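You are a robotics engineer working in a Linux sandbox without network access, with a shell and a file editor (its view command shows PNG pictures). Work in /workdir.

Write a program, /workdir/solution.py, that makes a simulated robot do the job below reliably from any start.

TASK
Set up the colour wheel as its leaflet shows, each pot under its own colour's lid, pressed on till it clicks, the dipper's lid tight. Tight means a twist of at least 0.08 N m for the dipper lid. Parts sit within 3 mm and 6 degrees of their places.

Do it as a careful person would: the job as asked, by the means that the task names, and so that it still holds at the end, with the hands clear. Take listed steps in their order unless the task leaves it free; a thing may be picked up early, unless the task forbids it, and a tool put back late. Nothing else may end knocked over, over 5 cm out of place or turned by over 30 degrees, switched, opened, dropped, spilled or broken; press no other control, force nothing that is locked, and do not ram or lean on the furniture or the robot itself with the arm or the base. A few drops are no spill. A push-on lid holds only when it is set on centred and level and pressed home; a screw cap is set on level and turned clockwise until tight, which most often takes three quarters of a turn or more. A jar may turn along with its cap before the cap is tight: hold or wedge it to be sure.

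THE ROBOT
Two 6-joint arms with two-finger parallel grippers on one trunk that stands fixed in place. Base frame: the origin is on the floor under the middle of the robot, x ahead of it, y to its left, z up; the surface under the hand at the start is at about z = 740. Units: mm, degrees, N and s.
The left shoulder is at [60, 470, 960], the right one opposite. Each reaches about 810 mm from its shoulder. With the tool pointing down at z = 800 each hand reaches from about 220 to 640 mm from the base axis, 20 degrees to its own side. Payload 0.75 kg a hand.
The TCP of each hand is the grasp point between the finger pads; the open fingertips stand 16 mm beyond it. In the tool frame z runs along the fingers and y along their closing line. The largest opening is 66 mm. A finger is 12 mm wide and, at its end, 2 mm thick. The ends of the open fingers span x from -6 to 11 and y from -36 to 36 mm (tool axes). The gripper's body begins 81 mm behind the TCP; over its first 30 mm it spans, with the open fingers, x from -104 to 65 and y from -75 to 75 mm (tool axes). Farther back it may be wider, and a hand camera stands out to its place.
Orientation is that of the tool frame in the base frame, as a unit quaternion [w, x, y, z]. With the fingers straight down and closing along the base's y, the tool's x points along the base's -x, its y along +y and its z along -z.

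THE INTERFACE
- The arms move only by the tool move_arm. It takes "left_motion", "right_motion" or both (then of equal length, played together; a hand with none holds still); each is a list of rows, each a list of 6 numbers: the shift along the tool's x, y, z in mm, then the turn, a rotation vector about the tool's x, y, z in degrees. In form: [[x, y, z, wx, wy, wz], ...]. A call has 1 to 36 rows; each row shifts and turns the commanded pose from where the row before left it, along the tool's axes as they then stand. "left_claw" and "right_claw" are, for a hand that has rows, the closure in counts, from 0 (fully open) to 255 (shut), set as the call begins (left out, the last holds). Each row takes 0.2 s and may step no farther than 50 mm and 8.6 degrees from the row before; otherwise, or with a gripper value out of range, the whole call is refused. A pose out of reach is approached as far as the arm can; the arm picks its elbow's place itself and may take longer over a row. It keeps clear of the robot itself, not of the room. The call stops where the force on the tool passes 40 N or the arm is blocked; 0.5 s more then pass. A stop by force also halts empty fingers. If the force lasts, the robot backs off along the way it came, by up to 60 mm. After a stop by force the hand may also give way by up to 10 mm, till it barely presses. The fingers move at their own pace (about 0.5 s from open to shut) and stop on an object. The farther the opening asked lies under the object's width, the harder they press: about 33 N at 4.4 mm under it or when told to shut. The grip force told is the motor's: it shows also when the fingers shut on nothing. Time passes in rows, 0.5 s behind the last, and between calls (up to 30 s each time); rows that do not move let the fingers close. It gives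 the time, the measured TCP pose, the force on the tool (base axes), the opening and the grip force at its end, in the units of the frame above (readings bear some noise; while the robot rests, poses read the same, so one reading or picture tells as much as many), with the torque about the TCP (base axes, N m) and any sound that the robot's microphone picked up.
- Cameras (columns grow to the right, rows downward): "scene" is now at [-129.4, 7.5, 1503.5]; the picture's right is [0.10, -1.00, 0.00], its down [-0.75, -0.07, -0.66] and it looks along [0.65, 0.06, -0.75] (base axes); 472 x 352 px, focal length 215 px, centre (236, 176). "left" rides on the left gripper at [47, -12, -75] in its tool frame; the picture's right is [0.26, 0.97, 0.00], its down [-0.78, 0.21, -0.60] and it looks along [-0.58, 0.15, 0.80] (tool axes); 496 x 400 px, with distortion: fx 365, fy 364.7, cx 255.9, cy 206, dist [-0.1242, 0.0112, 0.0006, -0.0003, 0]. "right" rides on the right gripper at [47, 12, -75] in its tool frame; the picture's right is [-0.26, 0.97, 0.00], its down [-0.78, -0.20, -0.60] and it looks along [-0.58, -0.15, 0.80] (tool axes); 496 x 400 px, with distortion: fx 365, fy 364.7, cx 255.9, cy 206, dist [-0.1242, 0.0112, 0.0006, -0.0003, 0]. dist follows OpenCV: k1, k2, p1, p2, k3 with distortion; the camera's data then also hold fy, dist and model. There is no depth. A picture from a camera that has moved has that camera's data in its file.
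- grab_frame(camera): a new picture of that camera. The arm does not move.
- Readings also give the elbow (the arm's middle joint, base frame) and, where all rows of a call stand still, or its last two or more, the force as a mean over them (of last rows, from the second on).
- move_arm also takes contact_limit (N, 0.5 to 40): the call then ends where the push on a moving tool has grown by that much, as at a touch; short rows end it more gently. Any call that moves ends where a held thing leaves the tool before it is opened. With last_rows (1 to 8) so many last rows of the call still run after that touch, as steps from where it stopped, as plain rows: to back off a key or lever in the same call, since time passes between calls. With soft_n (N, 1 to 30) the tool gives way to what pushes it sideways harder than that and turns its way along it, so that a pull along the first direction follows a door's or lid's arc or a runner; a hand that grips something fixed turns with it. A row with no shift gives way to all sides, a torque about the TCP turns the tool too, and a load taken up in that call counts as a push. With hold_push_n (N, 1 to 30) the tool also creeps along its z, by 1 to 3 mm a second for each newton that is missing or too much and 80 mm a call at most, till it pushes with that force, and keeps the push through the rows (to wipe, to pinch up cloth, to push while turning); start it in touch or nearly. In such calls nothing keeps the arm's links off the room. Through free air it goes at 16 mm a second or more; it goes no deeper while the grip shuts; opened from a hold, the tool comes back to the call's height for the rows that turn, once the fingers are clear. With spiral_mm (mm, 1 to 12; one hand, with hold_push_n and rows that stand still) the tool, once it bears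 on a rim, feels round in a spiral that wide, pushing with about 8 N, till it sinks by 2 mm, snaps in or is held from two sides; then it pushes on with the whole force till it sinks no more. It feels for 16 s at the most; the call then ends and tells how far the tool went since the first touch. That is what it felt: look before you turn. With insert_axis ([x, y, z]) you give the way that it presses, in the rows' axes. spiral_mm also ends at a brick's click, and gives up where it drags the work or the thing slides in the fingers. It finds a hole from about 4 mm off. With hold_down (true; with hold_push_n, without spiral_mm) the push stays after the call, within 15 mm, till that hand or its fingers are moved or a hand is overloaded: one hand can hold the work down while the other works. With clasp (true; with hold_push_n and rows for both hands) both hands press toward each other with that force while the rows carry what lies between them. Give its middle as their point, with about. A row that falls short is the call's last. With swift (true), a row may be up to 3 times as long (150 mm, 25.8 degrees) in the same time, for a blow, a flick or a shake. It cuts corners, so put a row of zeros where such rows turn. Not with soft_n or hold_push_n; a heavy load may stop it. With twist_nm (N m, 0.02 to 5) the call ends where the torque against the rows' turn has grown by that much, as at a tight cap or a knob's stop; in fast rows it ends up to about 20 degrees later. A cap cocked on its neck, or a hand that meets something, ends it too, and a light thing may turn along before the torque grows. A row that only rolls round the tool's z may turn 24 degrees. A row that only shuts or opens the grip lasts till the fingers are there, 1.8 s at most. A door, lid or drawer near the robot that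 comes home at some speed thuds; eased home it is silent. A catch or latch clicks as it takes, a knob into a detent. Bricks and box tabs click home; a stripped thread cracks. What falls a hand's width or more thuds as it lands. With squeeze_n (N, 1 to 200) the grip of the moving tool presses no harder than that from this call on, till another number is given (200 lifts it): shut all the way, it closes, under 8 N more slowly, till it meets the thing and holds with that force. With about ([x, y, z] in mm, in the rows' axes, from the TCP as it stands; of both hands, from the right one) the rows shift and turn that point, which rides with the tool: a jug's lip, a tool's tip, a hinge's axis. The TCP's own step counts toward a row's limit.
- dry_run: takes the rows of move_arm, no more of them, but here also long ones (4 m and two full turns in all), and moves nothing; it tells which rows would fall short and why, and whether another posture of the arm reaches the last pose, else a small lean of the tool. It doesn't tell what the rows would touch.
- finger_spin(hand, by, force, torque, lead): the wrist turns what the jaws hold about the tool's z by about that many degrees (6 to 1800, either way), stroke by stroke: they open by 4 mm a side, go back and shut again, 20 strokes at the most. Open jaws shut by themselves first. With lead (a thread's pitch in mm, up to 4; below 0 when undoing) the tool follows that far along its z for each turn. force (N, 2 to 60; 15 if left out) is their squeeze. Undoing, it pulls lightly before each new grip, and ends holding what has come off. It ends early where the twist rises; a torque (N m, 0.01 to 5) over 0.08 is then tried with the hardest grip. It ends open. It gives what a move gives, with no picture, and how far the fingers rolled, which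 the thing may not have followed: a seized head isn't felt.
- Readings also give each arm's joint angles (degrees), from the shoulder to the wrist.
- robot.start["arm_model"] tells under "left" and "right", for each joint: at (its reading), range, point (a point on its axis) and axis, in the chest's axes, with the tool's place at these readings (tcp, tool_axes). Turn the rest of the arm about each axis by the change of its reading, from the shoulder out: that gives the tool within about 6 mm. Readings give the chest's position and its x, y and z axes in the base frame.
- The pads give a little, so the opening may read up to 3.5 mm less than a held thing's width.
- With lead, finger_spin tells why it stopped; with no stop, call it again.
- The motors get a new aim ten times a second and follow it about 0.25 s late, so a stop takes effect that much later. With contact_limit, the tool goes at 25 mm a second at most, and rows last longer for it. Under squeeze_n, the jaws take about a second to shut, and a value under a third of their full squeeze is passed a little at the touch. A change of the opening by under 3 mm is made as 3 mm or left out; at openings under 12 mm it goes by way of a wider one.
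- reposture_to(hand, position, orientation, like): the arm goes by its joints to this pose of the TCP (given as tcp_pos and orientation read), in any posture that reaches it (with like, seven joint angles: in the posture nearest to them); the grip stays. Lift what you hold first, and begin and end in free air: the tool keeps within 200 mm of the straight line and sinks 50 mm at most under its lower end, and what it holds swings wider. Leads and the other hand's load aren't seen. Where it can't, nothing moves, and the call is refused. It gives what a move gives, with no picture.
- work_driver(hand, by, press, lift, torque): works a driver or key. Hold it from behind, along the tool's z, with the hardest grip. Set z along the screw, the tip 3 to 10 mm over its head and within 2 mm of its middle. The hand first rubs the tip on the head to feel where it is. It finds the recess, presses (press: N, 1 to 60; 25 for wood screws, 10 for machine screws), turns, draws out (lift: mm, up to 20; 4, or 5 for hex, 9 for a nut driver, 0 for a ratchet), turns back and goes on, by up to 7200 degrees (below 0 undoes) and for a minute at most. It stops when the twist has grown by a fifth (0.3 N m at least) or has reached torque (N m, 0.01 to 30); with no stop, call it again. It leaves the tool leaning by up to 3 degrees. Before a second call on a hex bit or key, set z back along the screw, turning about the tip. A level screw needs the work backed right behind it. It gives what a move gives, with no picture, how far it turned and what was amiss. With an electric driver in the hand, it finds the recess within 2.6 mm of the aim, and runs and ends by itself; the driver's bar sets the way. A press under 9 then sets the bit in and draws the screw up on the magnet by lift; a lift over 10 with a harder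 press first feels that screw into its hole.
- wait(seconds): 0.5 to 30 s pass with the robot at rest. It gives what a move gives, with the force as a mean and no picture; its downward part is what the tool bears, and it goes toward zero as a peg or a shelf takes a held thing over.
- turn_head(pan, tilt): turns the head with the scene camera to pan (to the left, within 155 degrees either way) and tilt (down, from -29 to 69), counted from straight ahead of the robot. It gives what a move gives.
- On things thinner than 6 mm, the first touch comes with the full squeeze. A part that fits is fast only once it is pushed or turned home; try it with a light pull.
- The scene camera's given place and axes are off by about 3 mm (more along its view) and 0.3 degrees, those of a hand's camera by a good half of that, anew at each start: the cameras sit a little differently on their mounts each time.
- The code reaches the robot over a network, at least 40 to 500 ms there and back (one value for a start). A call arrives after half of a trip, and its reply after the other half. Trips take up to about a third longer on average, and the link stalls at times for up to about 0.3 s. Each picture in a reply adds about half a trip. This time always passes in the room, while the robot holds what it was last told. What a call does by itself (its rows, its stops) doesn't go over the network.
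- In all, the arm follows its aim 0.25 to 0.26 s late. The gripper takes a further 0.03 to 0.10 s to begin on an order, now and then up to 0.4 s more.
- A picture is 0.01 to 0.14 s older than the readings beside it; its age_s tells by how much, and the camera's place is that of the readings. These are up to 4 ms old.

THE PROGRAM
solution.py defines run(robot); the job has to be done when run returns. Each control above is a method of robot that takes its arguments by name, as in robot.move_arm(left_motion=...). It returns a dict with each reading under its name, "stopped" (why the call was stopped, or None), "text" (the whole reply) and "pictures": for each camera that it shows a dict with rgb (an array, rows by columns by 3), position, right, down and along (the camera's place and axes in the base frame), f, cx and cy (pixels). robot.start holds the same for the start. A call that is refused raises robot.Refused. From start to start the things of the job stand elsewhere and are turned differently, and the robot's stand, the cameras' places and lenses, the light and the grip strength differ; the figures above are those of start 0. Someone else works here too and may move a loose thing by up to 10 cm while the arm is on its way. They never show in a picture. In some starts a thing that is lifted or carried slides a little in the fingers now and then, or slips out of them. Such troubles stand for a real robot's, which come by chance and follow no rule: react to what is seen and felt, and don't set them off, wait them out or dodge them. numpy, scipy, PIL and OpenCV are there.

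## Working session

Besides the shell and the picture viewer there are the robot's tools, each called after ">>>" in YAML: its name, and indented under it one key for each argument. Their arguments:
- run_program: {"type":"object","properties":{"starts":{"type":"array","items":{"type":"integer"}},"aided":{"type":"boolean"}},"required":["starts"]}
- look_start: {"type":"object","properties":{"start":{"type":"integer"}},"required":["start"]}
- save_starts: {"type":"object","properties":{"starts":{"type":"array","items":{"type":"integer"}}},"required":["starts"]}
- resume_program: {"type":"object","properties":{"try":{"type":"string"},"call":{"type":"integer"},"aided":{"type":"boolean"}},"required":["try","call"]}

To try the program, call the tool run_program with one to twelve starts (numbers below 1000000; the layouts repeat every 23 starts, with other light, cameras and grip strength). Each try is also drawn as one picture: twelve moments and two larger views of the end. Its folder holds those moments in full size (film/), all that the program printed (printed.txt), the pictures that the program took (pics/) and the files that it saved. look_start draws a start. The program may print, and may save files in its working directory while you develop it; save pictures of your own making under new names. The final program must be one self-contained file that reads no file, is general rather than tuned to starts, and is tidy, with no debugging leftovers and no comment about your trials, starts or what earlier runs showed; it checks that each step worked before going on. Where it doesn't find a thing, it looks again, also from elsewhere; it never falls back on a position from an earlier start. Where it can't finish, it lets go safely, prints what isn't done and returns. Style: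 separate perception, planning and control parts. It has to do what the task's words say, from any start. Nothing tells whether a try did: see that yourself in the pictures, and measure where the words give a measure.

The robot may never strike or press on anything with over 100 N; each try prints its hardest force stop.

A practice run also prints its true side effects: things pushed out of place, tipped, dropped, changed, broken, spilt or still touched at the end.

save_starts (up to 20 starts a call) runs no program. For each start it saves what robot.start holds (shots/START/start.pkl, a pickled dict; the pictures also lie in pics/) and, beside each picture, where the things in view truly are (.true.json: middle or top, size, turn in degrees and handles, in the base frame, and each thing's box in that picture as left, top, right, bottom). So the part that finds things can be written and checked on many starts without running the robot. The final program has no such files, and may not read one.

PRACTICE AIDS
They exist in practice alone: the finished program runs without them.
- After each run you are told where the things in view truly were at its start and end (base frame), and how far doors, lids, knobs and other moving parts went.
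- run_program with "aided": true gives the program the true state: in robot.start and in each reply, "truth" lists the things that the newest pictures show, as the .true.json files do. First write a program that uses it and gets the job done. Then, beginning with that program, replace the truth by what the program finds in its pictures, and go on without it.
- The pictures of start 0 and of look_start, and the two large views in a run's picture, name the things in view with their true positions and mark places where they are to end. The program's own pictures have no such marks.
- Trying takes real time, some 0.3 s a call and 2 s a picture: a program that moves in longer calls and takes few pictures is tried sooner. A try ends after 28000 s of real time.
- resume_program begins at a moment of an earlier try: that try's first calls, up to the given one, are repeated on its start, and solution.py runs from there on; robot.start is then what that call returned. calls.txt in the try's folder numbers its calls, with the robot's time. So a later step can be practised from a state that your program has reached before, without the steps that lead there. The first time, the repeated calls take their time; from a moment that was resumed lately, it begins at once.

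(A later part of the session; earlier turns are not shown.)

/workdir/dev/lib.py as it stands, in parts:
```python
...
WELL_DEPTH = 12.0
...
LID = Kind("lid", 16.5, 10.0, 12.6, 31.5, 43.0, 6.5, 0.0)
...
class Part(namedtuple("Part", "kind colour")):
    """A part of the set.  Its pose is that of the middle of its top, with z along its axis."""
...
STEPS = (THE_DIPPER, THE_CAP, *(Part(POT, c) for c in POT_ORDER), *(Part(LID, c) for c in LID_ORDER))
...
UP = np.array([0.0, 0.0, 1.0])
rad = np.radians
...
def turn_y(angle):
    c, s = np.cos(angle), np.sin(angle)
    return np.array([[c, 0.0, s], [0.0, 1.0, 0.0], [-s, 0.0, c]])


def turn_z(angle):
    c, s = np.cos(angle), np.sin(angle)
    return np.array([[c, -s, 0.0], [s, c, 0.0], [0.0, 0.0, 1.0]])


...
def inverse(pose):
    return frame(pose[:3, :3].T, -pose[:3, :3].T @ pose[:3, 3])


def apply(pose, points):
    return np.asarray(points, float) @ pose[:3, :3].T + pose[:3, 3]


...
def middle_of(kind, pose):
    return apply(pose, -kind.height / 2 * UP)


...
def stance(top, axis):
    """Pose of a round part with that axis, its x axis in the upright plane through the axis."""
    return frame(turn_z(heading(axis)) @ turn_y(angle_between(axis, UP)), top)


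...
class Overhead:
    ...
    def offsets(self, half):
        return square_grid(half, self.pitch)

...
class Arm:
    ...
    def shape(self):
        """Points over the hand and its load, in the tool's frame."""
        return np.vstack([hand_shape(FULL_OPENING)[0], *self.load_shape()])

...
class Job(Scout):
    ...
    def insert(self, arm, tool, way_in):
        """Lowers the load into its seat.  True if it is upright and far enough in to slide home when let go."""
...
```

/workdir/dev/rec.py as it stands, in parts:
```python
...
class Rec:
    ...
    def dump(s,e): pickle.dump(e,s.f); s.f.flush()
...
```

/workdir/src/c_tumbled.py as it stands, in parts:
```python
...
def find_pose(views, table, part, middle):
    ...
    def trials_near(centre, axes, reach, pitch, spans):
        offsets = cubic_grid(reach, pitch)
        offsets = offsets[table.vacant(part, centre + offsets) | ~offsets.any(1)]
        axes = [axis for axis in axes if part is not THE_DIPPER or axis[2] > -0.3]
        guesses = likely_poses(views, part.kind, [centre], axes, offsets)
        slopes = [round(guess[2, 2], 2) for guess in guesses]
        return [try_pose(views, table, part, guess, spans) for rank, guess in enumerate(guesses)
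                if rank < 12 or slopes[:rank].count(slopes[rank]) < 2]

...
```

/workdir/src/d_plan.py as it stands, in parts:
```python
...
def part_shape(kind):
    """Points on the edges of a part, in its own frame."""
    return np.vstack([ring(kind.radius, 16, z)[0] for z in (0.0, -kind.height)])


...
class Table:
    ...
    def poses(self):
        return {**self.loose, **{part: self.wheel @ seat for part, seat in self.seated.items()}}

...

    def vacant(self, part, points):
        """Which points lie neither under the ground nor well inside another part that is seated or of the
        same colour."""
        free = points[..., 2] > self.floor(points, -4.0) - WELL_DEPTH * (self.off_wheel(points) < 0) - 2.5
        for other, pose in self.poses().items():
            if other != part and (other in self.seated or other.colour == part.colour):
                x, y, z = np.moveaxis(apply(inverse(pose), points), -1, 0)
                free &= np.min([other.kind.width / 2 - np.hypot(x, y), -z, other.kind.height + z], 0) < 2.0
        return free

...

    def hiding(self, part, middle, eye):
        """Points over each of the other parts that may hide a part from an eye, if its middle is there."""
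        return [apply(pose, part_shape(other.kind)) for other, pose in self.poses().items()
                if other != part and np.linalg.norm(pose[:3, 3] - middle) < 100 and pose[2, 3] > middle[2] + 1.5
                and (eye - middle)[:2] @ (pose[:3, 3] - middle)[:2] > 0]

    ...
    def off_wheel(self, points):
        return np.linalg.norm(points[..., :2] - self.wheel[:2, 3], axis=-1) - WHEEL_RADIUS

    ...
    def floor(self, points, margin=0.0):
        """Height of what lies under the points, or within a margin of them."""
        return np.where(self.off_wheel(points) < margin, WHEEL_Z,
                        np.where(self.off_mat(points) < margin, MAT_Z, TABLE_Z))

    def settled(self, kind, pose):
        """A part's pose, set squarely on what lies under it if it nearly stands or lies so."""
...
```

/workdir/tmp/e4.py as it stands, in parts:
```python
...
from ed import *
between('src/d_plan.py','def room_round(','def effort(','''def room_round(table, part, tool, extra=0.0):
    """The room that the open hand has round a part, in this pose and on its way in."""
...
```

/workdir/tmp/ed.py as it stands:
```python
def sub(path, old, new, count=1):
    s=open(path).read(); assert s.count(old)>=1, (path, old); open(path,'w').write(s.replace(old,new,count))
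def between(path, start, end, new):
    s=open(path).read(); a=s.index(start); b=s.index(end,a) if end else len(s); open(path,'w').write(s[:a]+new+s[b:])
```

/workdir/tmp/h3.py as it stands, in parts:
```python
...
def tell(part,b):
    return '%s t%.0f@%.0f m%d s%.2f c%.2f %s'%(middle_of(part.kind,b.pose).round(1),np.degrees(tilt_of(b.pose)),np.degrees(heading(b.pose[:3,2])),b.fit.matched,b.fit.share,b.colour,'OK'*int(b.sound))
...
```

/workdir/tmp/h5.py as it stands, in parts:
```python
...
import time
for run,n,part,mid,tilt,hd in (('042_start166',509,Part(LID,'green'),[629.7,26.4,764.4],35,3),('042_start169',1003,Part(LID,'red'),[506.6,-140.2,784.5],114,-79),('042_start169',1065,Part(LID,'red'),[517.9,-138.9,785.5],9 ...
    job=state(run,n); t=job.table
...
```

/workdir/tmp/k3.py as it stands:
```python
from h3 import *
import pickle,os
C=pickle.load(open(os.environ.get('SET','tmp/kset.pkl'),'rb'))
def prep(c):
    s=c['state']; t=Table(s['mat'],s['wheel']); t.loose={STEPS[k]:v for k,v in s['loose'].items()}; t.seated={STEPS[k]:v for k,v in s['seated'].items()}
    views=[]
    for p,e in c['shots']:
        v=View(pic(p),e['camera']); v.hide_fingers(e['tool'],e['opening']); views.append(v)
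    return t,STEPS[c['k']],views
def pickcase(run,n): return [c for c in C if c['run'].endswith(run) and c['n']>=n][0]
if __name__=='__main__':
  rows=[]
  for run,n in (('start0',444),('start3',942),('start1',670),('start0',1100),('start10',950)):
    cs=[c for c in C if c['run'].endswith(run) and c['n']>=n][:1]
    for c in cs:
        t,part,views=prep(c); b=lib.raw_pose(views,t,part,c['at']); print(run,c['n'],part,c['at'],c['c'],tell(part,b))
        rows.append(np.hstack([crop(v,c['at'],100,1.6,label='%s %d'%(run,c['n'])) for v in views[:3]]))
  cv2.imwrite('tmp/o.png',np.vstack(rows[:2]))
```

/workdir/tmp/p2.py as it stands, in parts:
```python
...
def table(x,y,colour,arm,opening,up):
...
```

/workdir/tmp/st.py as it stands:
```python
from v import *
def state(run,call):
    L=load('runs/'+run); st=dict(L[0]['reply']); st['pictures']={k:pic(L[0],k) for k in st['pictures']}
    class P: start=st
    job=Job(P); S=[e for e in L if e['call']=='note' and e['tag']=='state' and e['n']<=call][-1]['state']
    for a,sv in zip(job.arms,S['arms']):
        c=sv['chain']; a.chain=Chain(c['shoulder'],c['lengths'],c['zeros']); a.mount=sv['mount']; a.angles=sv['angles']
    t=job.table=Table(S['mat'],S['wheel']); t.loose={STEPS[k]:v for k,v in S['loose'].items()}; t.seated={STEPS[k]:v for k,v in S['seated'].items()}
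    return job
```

View /workdir/tmp/o.png

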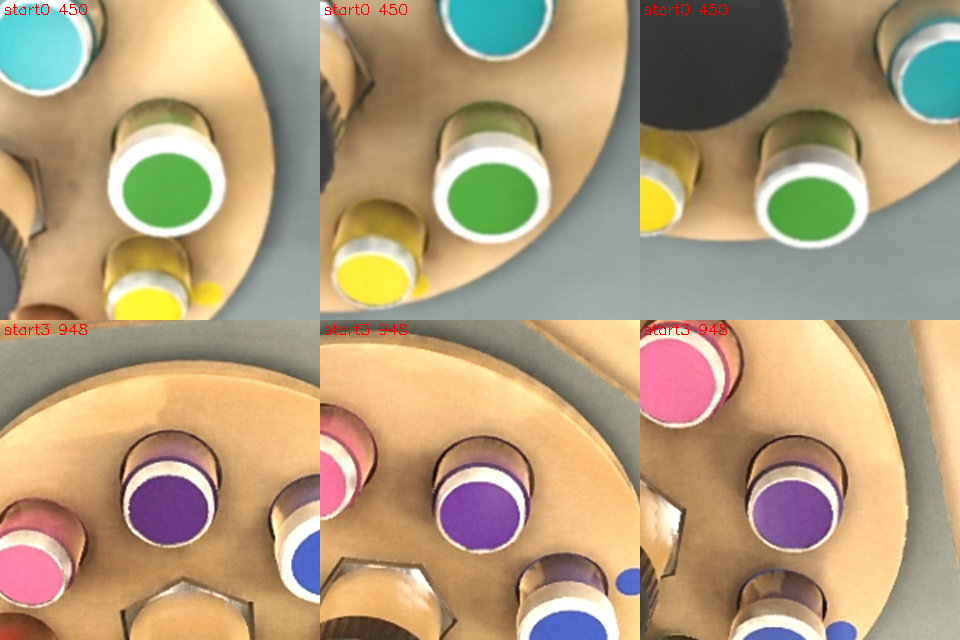

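```bash
cd /workdir && ls runs/043_start3/film; python3 - <<'E'
import cv2,glob,numpy as np
fs=sorted(glob.glob('runs/043_start3/film/*'))
ims=[cv2.imread(f) for f in fs[-2:]]+[cv2.imread('start0/pics/000_scene.png')]
print([i.shape for i in ims])
ims=[cv2.resize(i,(int(i.shape[1]*520/i.shape[0]),520)) for i in ims]
cv2.imwrite('tmp/o.png',np.hstack(ims[1:]))
E
```

```text
00_0s.png
01_75s.png
02_139s.png
03_276s.png
04_426s.png
05_728s.png
06_899s.png
07_1237s.png
08_1522s.png
09_2083s.png
10_2433s.png
11_2726s.png
[(400, 640, 3), (400, 640, 3), (352, 472, 3)]
```

View /workdir/tmp/o.png

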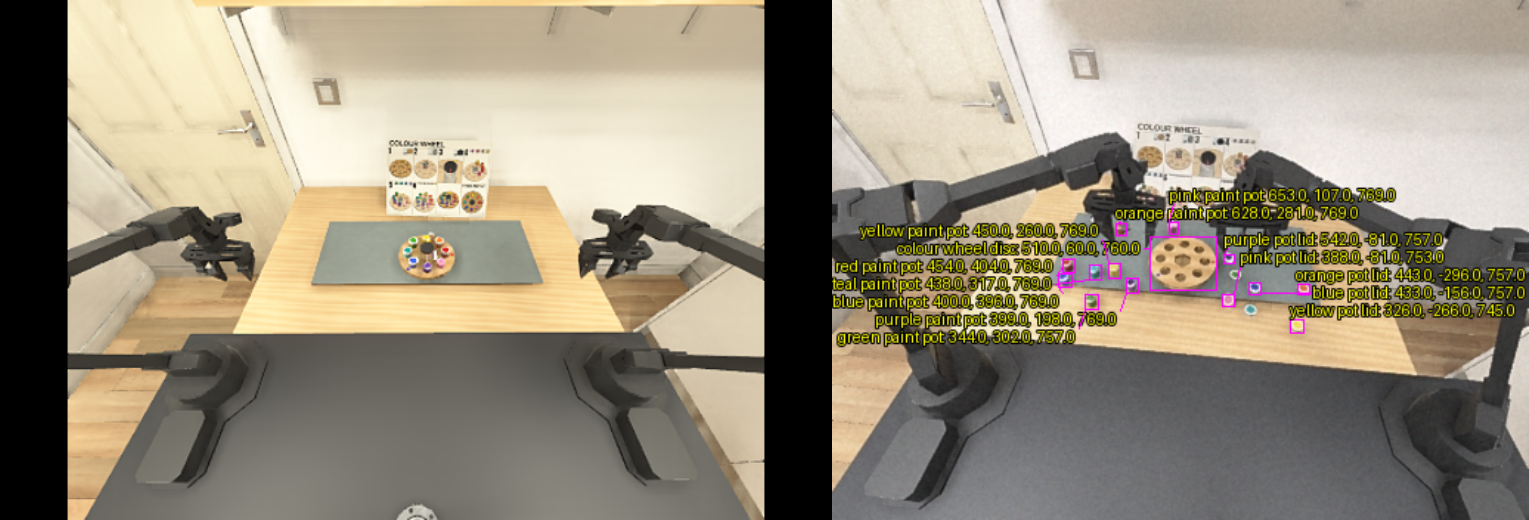

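```bash
cd /workdir && python3 - <<'E'
import sys; sys.path.insert(0,'tmp')
from ed import *
between('src/d_plan.py','    def vacant(','    def hiding(','''    def sunk(self, part, points):
        """How deep points of a part lie under the ground, or in another part that is seated or of its colour."""
        depths = self.floor(points, -4.0) - WELL_DEPTH * (self.off_wheel(points) < 0) - points[..., 2]
        for other, pose in self.poses().items():
            if other != part and (other in self.seated or other.colour == part.colour):
                x, y, z = np.moveaxis(apply(inverse(pose), points), -1, 0)
                inside = np.min([other.kind.width / 2 - np.hypot(x, y), -z, other.kind.height + z], 0)
                depths = np.maximum(depths, inside)
        return depths

    def allows(self, part, pose):
        """Whether a part could be in that pose, given the other parts and what lies under it."""
        edges, middle = apply(pose, part_shape(part.kind)), middle_of(part.kind, pose)
        return bool(self.sunk(part, edges).max() < 4.0 and self.sunk(part, middle) < 2.5)

''')
sub('src/c_tumbled.py','offsets[table.vacant(part, centre + offsets) | ~offsets.any(1)]','offsets[(table.sunk(part, centre + offsets) < 2.0) | ~offsets.any(1)]')
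E
dev/build.sh hook.py x_drop2.py
cat > tmp/k4.py <<'E'
from k3 import *
sel=[i for i,c in enumerate(C) if eval(sys.argv[2])]
for i in sel[int(sys.argv[1])::2]:
    c=C[i]; t,part,views=prep(c)
    if len(views)<2: continue
    b=lib.raw_pose(views,t,part,c['at']); m=middle_of(part.kind,b.pose); e=np.linalg.norm(m-c['c']) if c['c'] is not None else -1
    print(i,c['run'][-2:],c['n'],part,'T%d'%c['tilt'] if c['near'] else 'neg','w%.0f'%t.off_wheel(m),'e%.0f'%e,tell(part,b),flush=True)
E
export OMP_NUM_THREADS=1 OPENBLAS_NUM_THREADS=1
nohup sh -c 'python3 tmp/k4.py 0 True > tmp/c0.txt 2>&1; python3 tmp/k4.py 1 True > tmp/c1.txt 2>&1' >/dev/null 2>&1 &
cat > tmp/r1.py <<'E'
from st import *
import pickle
CASES=[('043_start0',810,'blue',[526.4,97.8,779.7],0.7,16),('043_start1',735,'teal',[547,19.7,780],1.6,26),('043_start1',1172,'orange',[510.4,-39,785.1],91.2,-130),
('043_start2',730,'teal',[607.4,17.5,762.4],132.8,158),('043_start3',1210,'pink',[493.4,-65.1,785.9],89.8,94),('043_start3',1490,'yellow',[615.1,-65.9,764.4],129.7,158),
('043_start5',845,'pink',[500.7,-27.4,768.7],174.8,48),('042_start166',509,'green',[632.6,26.5,768.5],35,3),('043_start2',1275,'yellow',[589.4,20.6,774.8],158.6,-11)]
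out=[]
for run,n,c,top,tilt,hd in CASES:
    job=state(run,n); t=job.table; part=Part(LID,c)
    t.loose[part]=t.settled(LID,stance(np.array(top),turn_z(rad(hd))@turn_y(rad(tilt))@UP))
    for a in job.arms: a.robot=None; a.reply=None
    out.append((run,[{k:v for k,v in a.__dict__.items()} for a in job.arms],t.mat,t.wheel,{STEPS.index(k):v for k,v in t.loose.items()},{STEPS.index(k):v for k,v in t.seated.items()},STEPS.index(part)))
    print(run,t.wheel[:3,3],[str(p) for p in t.seated if p.kind is LID],apply(inverse(t.wheel),middle_of(LID,t.loose[part])))
pickle.dump(out,open('tmp/rescue.pkl','wb'))
E
python3 tmp/r1.py
```

```text
043_start0 [506.96  59.63 769.41] ['teal lid'] [19.05 38.31  4.6 ]
043_start1 [509.44   8.74 769.1 ] ['green lid'] [37.39 11.05  4.89]
043_start1 [508.63   7.68 768.74] ['green lid', 'blue lid', 'purple lid', 'pink lid', 'red lid'] [  4.89 -42.87  16.43]
043_start2 [508.52  58.81 768.99] ['green lid'] [102.18 -42.92  -3.21]
043_start3 [512.08 -40.75 768.06] ['green lid', 'teal lid', 'blue lid'] [-18.41 -29.29  17.11]
043_start3 [511.97 -40.69 769.01] ['green lid', 'teal lid', 'blue lid', 'red lid', 'orange lid'] [106.61 -27.03  -1.45]
043_start5 [518.27   7.41 768.64] ['green lid', 'teal lid', 'blue lid', 'purple lid'] [-17.99 -35.09   5.03]
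042_start166 [516.45   8.31 768.82] [] [113.23  18.38  -4.42]
043_start2 [508.98  57.87 769.1 ] ['green lid', 'blue lid', 'purple lid', 'pink lid', 'red lid', 'orange lid'] [ 78.09 -38.04  10.35]
```

```bash
cd /workdir; ps aux | grep python | head; wc -l src/*.py; wc -l tmp/c0.txt tmp/c1.txt; cat tmp/k4.py
```

```text
agent    17645  0.0  0.1   5260  4232 ?        S    05:50   0:00 sh -c python3 tmp/k4.py 0 True > tmp/c0.txt 2>&1; python3 tmp/k4.py 1 True > tmp/c1.txt 2>&1
agent    17666  0.0  0.0   4320  2688 ?        S    05:50   0:00 grep python
   279 src/a_head.py
   398 src/b_view.py
   352 src/c_parts.py
   144 src/c_tumbled.py
   488 src/d_plan.py
   210 src/e_arm.py
   216 src/f_job.py
   338 src/g_work.py
  2425 total
  7 tmp/c0.txt
  7 total
from k3 import *
sel=[i for i,c in enumerate(C) if eval(sys.argv[2])]
for i in sel[int(sys.argv[1])::2]:
    c=C[i]; t,part,views=prep(c)
    if len(views)<2: continue
    b=lib.raw_pose(views,t,part,c['at']); m=middle_of(part.kind,b.pose); e=np.linalg.norm(m-c['c']) if c['c'] is not None else -1
    print(i,c['run'][-2:],c['n'],part,'T%d'%c['tilt'] if c['near'] else 'neg','w%.0f'%t.off_wheel(m),'e%.0f'%e,tell(part,b),flush=True)wc: tmp/c1.txt: No such file or directory
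```

```bash
cd /workdir; cat src/a_head.py src/c_tumbled.py
```

```text
"""Sets up the colour wheel: dipper, dipper lid, eight paint pots and their lids.

Perception finds the wheel and the parts with the cameras and calibrates both arms on the
wheel.  Planning chooses arms, grasps and resting places.  Control moves the soft arms by
their joints.  The job at the end strings these together and checks every step.

Lengths are in mm and angles in radians, unless a name or a comment says degrees.
Poses are 4x4 matrices in the base frame.
"""
import copy
from collections import namedtuple
from contextlib import suppress
from functools import lru_cache
from operator import attrgetter

import cv2
import numpy as np
from scipy.ndimage import gaussian_filter1d, maximum_filter1d
from scipy.optimize import least_squares
from scipy.spatial.transform import Rotation

# ======================================================================================
# The set, its leaflet and the robot's hand
# ======================================================================================

# The leaflet's view from above: colours clockwise from the well with the yellow dot.
COLOURS = ("yellow", "orange", "red", "pink", "purple", "blue", "teal", "green")
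DOTTED = ("yellow", "red", "blue")
POT_ORDER = ("pink", "red", "orange", "yellow", "green", "teal", "blue", "purple")
LID_ORDER = ("green", "teal", "blue", "purple", "pink", "red", "orange", "yellow")

TABLE_Z = 740.0
MAT_Z = 752.0
MAT_HALF = np.array([160.0, 400.0])
WHEEL_Z = 769.0
WHEEL_RADIUS = 102.2
WELL_RING = 68.0
WELL_RADIUS = 16.5
WELL_DEPTH = 12.0
SOCKET_APOTHEM = 24.7
DOT_RING = 93.5
DOT_RADIUS = 6.0

# A kind of part: its greatest radius, its height, the radius of its top face, its width in the
# grip, the jaws' opening round it, and where it is pinched (below its top, behind the fingertips).
Kind = namedtuple("Kind", "name radius height face width opening depth inset")
POT = Kind("pot", 15.0, 34.0, 11.7, 28.5, 40.0, 10.5, 4.0)
LID = Kind("lid", 16.5, 10.0, 12.6, 31.5, 43.0, 6.5, 0.0)
DIPPER = Kind("dipper", 26.5, 49.5, 19.8, 43.3, 57.0, 16.0, 4.0)
CAP = Kind("dipper lid", 24.0, 12.0, 24.0, 47.9, 61.0, 6.5, 0.0)
NECK_RADIUS, NECK_HEIGHT = 13.3, 5.6
HOLLOW_RADIUS = 13.6
PAINT_RADIUS, PAINT_DEPTH = 13.6, 32.0
RIM_RADII, SHOULDER_DEPTH = (19.1, 20.45), 7.6
HEX_APOTHEM, HEX_HEIGHTS = 23.0, (2.5, 14.5)


class Part(namedtuple("Part", "kind colour")):
    """A part of the set.  Its pose is that of the middle of its top, with z along its axis."""

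    def __str__(self):
        return f"{self.colour} {self.kind.name}".strip()


THE_DIPPER, THE_CAP = Part(DIPPER, ""), Part(CAP, "")
STEPS = (THE_DIPPER, THE_CAP, *(Part(POT, c) for c in POT_ORDER), *(Part(LID, c) for c in LID_ORDER))

# How far a lid's top stands above what it closes when it is laid on, and the dipper's when it is screwed home.
LID_LAID, CAP_LAID, CAP_HOME = 5.4, 8.7, 4.5

HANDS = ("left", "right")
STAND_FRONT, STAND_TOP = 182.0, 832.0
FULL_OPENING = 66.0
# Outline of a finger as (x, distance out from its pad, z) in the tool frame.
FINGER_TIP = np.array([[-1.7, 0.07, 16.55], [8.2, 0.07, 16.55]])
FINGER_BACK = np.array([[-2.22, 0.07, 15.0], [-20.23, 5.1, -35.0]])
FINGER_FRONT = np.array([[8.22, 3.03, 15.0], [13.3, 13.72, -10.0]])
TIP = np.array([3.2, 0.0, 16.5])


# ======================================================================================
# Geometry
# ======================================================================================

UP = np.array([0.0, 0.0, 1.0])
rad = np.radians
TIPPED = rad(12)


def unit(v):
    return v / (np.linalg.norm(v, axis=-1, keepdims=True) + 1e-12)


def wrap(angle, period=2 * np.pi):
    return (angle + period / 2) % period - period / 2


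def turn(vector):
    """Rotation matrix of a rotation vector."""
    return cv2.Rodrigues(np.asarray(vector, float).reshape(3))[0]


def turn_of(matrix):
    """Rotation vector of a rotation matrix."""
    return Rotation.from_matrix(matrix).as_rotvec()


def turn_y(angle):
    c, s = np.cos(angle), np.sin(angle)
    return np.array([[c, 0.0, s], [0.0, 1.0, 0.0], [-s, 0.0, c]])


def turn_z(angle):
    c, s = np.cos(angle), np.sin(angle)
    return np.array([[c, -s, 0.0], [s, c, 0.0], [0.0, 0.0, 1.0]])


def turn_onto(a, b):
    """The least rotation that takes direction a to direction b."""
    return turn(unit(np.cross(a, b)) * angle_between(a, b))


def angle_between(a, b):
    return np.arctan2(np.linalg.norm(np.cross(a, b)), np.dot(a, b))


def nearest_rotation(matrix):
    u, _, vt = np.linalg.svd(matrix)
    return u @ vt


def heading(v):
    return np.arctan2(v[1], v[0])


def direction(angle):
    """Level unit vector(s) with that heading."""
    return np.stack([np.cos(angle), np.sin(angle), np.zeros_like(angle, float)], -1)


def frame(rotation, position):
    pose = np.eye(4)
    pose[:3, :3] = rotation
    pose[:3, 3] = position
    return pose


def upright(position):
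    return frame(np.eye(3), position)


def inverse(pose):
    return frame(pose[:3, :3].T, -pose[:3, :3].T @ pose[:3, 3])


def apply(pose, points):
    return np.asarray(points, float) @ pose[:3, :3].T + pose[:3, 3]


def shifted(pose, shift):
    return frame(pose[:3, :3], pose[:3, 3] + shift)


def nudged(pose, step):
    """The pose shifted by step[:3] and turned about its origin by step[3:] (base axes)."""
    return frame(turn(step[3:]) @ pose[:3, :3], pose[:3, 3] + step[:3])


def step_between(a, b):
    """The step that nudges pose a to pose b."""
    return np.r_[b[:3, 3] - a[:3, 3], turn_of(b[:3, :3] @ a[:3, :3].T)]


def attitude(yaw, pitch):
    """Tool rotation with the fingers leaning from straight down towards the heading yaw."""
    return turn_z(yaw) @ turn_y(np.pi - pitch)


def backed(tool, distance):
    """The tool's pose drawn back along its fingers and a little upwards."""
    return shifted(tool, distance * unit(0.4 * UP - tool[:3, 2]))


def tilt_of(pose):
    return angle_between(pose[:3, 2], UP)


def lies(pose):
    return tilt_of(pose) > rad(60)


def overturned(pose):
    return tilt_of(pose) > rad(135)


def middle_of(kind, pose):
    return apply(pose, -kind.height / 2 * UP)


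def upside_down(kind):
    """The turn, in a part's frame, that swaps its ends."""
    return frame(turn_y(np.pi), -kind.height * UP)


def levelled(pose, z):
    """The pose set upright, at that height."""
    return frame(turn_onto(pose[:3, 2], UP) @ pose[:3, :3], np.r_[pose[:2, 3], z])


def stance(top, axis):
    """Pose of a round part with that axis, its x axis in the upright plane through the axis."""
    return frame(turn_z(heading(axis)) @ turn_y(angle_between(axis, UP)), top)


def ring(radius, count, z=0.0):
    """Points on a circle round the z axis, and their outward directions."""
    outward = direction((np.arange(count) + 0.5) * 2 * np.pi / count)
    return radius * outward + z * UP, outward


def square_grid(half, pitch):
    """Level points, a pitch apart, up to `half` either way from the origin."""
    count = int(half / pitch)
    x, y = np.meshgrid(*[np.arange(-count, count + 1) * pitch] * 2, indexing="ij")
    return np.stack([x, y, np.zeros_like(x)], -1)


def cubic_grid(half, pitch):
    """A list of points, a pitch apart, up to `half` along each axis from the origin."""
    level = square_grid(half, pitch)
    return np.vstack([level.reshape(-1, 3) + rise * UP for rise in level[0, :, 1]])


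class Chain:
    """Kinematics of an arm.  Its angles are: heading, lean of the upper arm, bend of the
    elbow, roll of the forearm, bend of the wrist and roll of the tool."""

    def __init__(self, shoulder, lengths, zeros=np.zeros(6)):
        self.shoulder = np.asarray(shoulder, float)
        self.lengths = np.asarray(lengths, float)
        self.zeros = zeros

    def links(self, angles):
        """The joints' axes, a point on each of them, and the tool's pose."""
        q = angles + self.zeros
        base = turn_z(q[0])
        forearm = base @ turn_y(q[1] + q[2])
        rolled = forearm @ turn_z(q[3])
        tool = rolled @ turn_y(q[4]) @ turn_z(q[5])
        elbow = self.shoulder + self.lengths[0] * (base @ turn_y(q[1]))[:, 2]
        wrist = elbow + self.lengths[1] * forearm[:, 2]
        axes = np.array([UP, base[:, 1], base[:, 1], forearm[:, 2], rolled[:, 1], tool[:, 2]])
        points = np.array([self.shoulder, self.shoulder, elbow, wrist, wrist, wrist])
        return axes, points, frame(tool, wrist + self.lengths[2] * tool[:, 2])

    def pose(self, angles):
        return self.links(angles)[2]

    def jacobian(self, angles):
        axes, points, tool = self.links(angles)
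        return np.vstack([np.cross(axes, tool[:3, 3] - points).T, axes.T])

    def solve(self, pose):
        """Angles for a pose, elbow up; the elbow comes out straight where it is too far."""
        upper, fore, hand = self.lengths
        reach = pose[:3, 3] - hand * pose[:3, 2] - self.shoulder
        azimuth = heading(reach)
        cosine = (reach @ reach - upper ** 2 - fore ** 2) / (2 * upper * fore)
        bend = np.arccos(min(1.0, max(-1.0, cosine)))
        lean = (np.arctan2(np.hypot(reach[0], reach[1]), reach[2])
                - np.arctan2(fore * np.sin(bend), upper + fore * np.cos(bend)))
        rest = (turn_z(azimuth) @ turn_y(lean + bend)).T @ pose[:3, :3]
        wrist = (np.arctan2(rest[1, 2], rest[0, 2]), np.arccos(min(1.0, rest[2, 2])),
                 np.arctan2(rest[2, 1], -rest[2, 0]))
        return np.array([azimuth, lean, bend, *wrist]) - self.zeros

    def corrected(self, errors):
        """This chain with errors in its zeros (6), its shoulder's place (3) and lengths (3)."""
        return Chain(self.shoulder + errors[6:9], self.lengths + errors[9:12], errors[:6])


# ======================================================================================
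# Perception: a part that may rest in any way
# ======================================================================================

AXES = np.vstack([UP, -UP, *(np.sin(tilt) * ring(1.0, round(24 * np.sin(tilt)))[0] + np.cos(tilt) * UP
                             for tilt in rad(np.arange(15, 166, 15)))])

Trial = namedtuple("Trial", "merit sound pose fit colour")


def edge_support(view, edges, outline, pose, shifts):
    """How well a view's edges run along a posed outline, summed over it, for each of some shifts in pixels."""
    pixels, ahead = (view.project(apply(pose, outline.points + step * outline.along)) for step in (0.0, 0.1))
    across = (unit(ahead - pixels) @ [1, -1j]) ** 2
    weights = np.c_[across.real, across.imag].ravel().astype(np.float32)
    return view.sample(np.float32(pixels) + np.float32(shifts)[:, None], edges).reshape(len(shifts), -1) @ weights


def likely_poses(views, kind, middles, axes, offsets):
    """For each of some middles and axes of a part, the pose at one of the offsets that the edges in the
    views support best; the likeliest first."""
    fields = [cv2.GaussianBlur(np.dstack([field.real, field.imag]).astype(np.float32), (0, 0), 1.5)
              for field in (edge_field(view.image, view.open) for view in views)]
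    found = []
    for middle in middles:
        shifts = [view.project(middle + offsets) - view.project(middle) for view in views]
        for axis in axes:
            pose = stance(middle + kind.height / 2 * axis, axis)
            outlines = [OUTLINES[kind](view, pose) for view in views]
            support = sum(edge_support(view, edges, outline, pose, shift)
                          for view, edges, outline, shift in zip(views, fields, outlines, shifts))
            found.append((np.max(support) / (sum(len(outline.points) for outline in outlines) + 20),
                          shifted(pose, offsets[np.argmax(support)])))
    return [pose for _, pose in sorted(found, key=lambda one: -one[0])]


def skin(kind):
    """Patches on a pot or on either kind of lid: their points, their normals and whether they are coloured or white."""
    def top(radius, coloured):
        return ring(radius, 12)[0], UP, coloured

    def bottom(radius, coloured):
        return ring(radius, 12, -min(kind.height, PAINT_DEPTH))[0], -UP, coloured

    return {LID: (top(4, True), top(9, True), top(14.5, False), (*ring(LID.radius, 24, -5.0), False),
                  bottom(4, False), bottom(9, False), bottom(15, False)),
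            POT: (top(4, True), top(8, True), (*ring(NECK_RADIUS, 36, -3.0), False),
                  (*ring(PAINT_RADIUS, 24, -10.0), True), (*ring(PAINT_RADIUS, 24, -19.0), True),
                  bottom(7, True), bottom(12.5, True)),
            CAP: (top(8, True), top(20, True), (*ring(CAP.radius, 12, -6.0), True),
                  bottom(8, True), bottom(20, True))}[kind]


def like_part(part, hsv, strictness=0.0):
    """Which pixels have a part's own colour, judged with a strictness from 0 to 1."""
    hue, saturation, value = np.moveaxis(hsv, -1, 0)
    if part is THE_CAP:
        return value < 120 - 60 * strictness
    return (saturation > 0.15 + 0.5 * strictness) & (colour_index(hue) == COLOURS.index(part.colour))


def like_white(hsv, strictness=0.0):
    return (hsv[..., 1] < 0.3) & (hsv[..., 2] > 80 + 160 * strictness)


def colour_share(views, part, pose):
    """The share of a part's surface that shows its colour, or white, where it should."""
    if part is THE_DIPPER:
        return 1.0
    right = []
    for view in views:
        eye = apply(inverse(pose), view.eye)
        for points, normals, coloured in skin(part.kind):
            shown = points[(unit(eye - points) * normals).sum(1) > (0.5 if normals.ndim > 1 else 0.25)]
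            for hsv in map(hsv_of, colours_at(view, pose, shown) if len(shown) else ()):
                right.append(like_part(part, hsv) if coloured else like_white(hsv, -0.2))
    return np.sum(right) / (len(right) + 1)


def hollowness(view, pose):
    """How much darker than the rest the darkest part is of the dipper lid's end that faces a camera."""
    end = -CAP.height * (facing(view, pose)[1] < 0)
    shades = colours_at(view, pose, np.vstack([ring(radius, 24, end)[0] for radius in (6.0, 11.0, 15.0, 18.0)]))
    return np.ptp(np.log(np.percentile(shades.mean(1), (8, 60)) + 5)) if len(shades) > 10 else 0.0


def right_way_round(views, pose):
    """The pose of the dipper's lid, whose outline is the same either way up, with its hollow end below its top."""
    rises = [facing(view, pose)[1] for view in views]
    votes = sum(rise * np.sign(0.3 - hollowness(view, pose)) for view, rise in zip(views, rises))
    return pose if votes > 0 else pose @ upside_down(CAP)


def try_pose(views, table, part, guess, spans):
    """Fits a part near a guess, leaving out what other parts hide of it, and judges the outcome."""
    kind = part.kind
    views = [view.without(table.hiding(part, middle_of(kind, guess), view.eye)) for view in views]
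    fit = fit_outline(views, guess, OUTLINES[kind], spans, doubt_of(4, 4, 10, 10), slack=1.2)
    colour = colour_share(views, part, fit.pose) * table.allows(part, fit.pose)
    least_share = 0.7 if part.colour and tilt_of(fit.pose) < rad(45) else 0.53 if tilt_of(fit.pose) > TIPPED else 0.6
    sound = fit.matched >= 60 and fit.share >= least_share and colour >= 0.62
    return Trial(fit.matched * fit.share * colour ** 2 * (1.0 if sound else 0.5), sound, fit.pose, fit, colour)


def find_pose(views, table, part, middle):
    """The pose of a part whose middle is within about 20 mm of a point and which may be turned any way;
    None if the views agree on none."""
    def trials_near(centre, axes, reach, pitch, spans):
        offsets = cubic_grid(reach, pitch)
        offsets = offsets[(table.sunk(part, centre + offsets) < 2.0) | ~offsets.any(1)]
        axes = [axis for axis in axes if part is not THE_DIPPER or axis[2] > -0.3]
        guesses = likely_poses(views, part.kind, [centre], axes, offsets)
        slopes = [round(guess[2, 2], 2) for guess in guesses]
        return [try_pose(views, table, part, guess, spans) for rank, guess in enumerate(guesses)
                if rank < 12 or slopes[:rank].count(slopes[rank]) < 2]

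    trials = sorted(trials_near(middle, AXES, 21, 3.0, (8, 5, 3, 2)), key=attrgetter("merit"))[-3:]
    for rough in [trial.pose for trial in trials]:
        axes = [UP, -UP, rough[:3, 2], -rough[:3, 2], *unit(ring(0.2, 8, 1.0)[0]) @ rough[:3, :3].T]
        trials += trials_near(middle_of(part.kind, rough), axes, 9, 1.0, (4, 3, 2))
    best = max(trials, key=attrgetter("merit"))
    if not best.sound:
        return None
    return right_way_round(views, best.pose) if part is THE_CAP else best.pose


def traces_of(view, table, part):
    """Points at which a view shows something that may be a part, turned any way."""
    if part is THE_DIPPER:
        middles = view.on_level(view.centre, MAT_Z) + square_grid(120, 40.0).reshape(-1, 3)
        middles[:, 2] = table.floor(middles) + HEX_APOTHEM
        offsets = square_grid(20, 2.0).reshape(-1, 3)
        poses = likely_poses([view], DIPPER, middles[table.holds(middles)], ring(1.0, 36)[0], offsets)
        return [middle_of(DIPPER, pose) for pose in poses[:2]]
    hsv = cv2.cvtColor(cv2.GaussianBlur(view.image, (0, 0), 0.7), cv2.COLOR_RGB2HSV)
    areas = np.array([0.6, 6.0]) * part.kind.radius ** 2
    pixels = patches(view, [like_part(part, hsv, strictness) for strictness in np.linspace(1, 0, 5)], areas, WHEEL_Z)
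    if part.kind is LID:
        others = [apply(pose, part_shape(other.kind)) for other, pose in table.poses().items() if other != part]
        whites = [like_white(hsv, strictness) for strictness in np.linspace(1, 0, 9)]
        pixels += patches(view.without(others), whites, areas, WHEEL_Z)
    return [point for pixel in pixels if table.holds(point := standing_at(view, table, pixel, part.kind.radius))]
```

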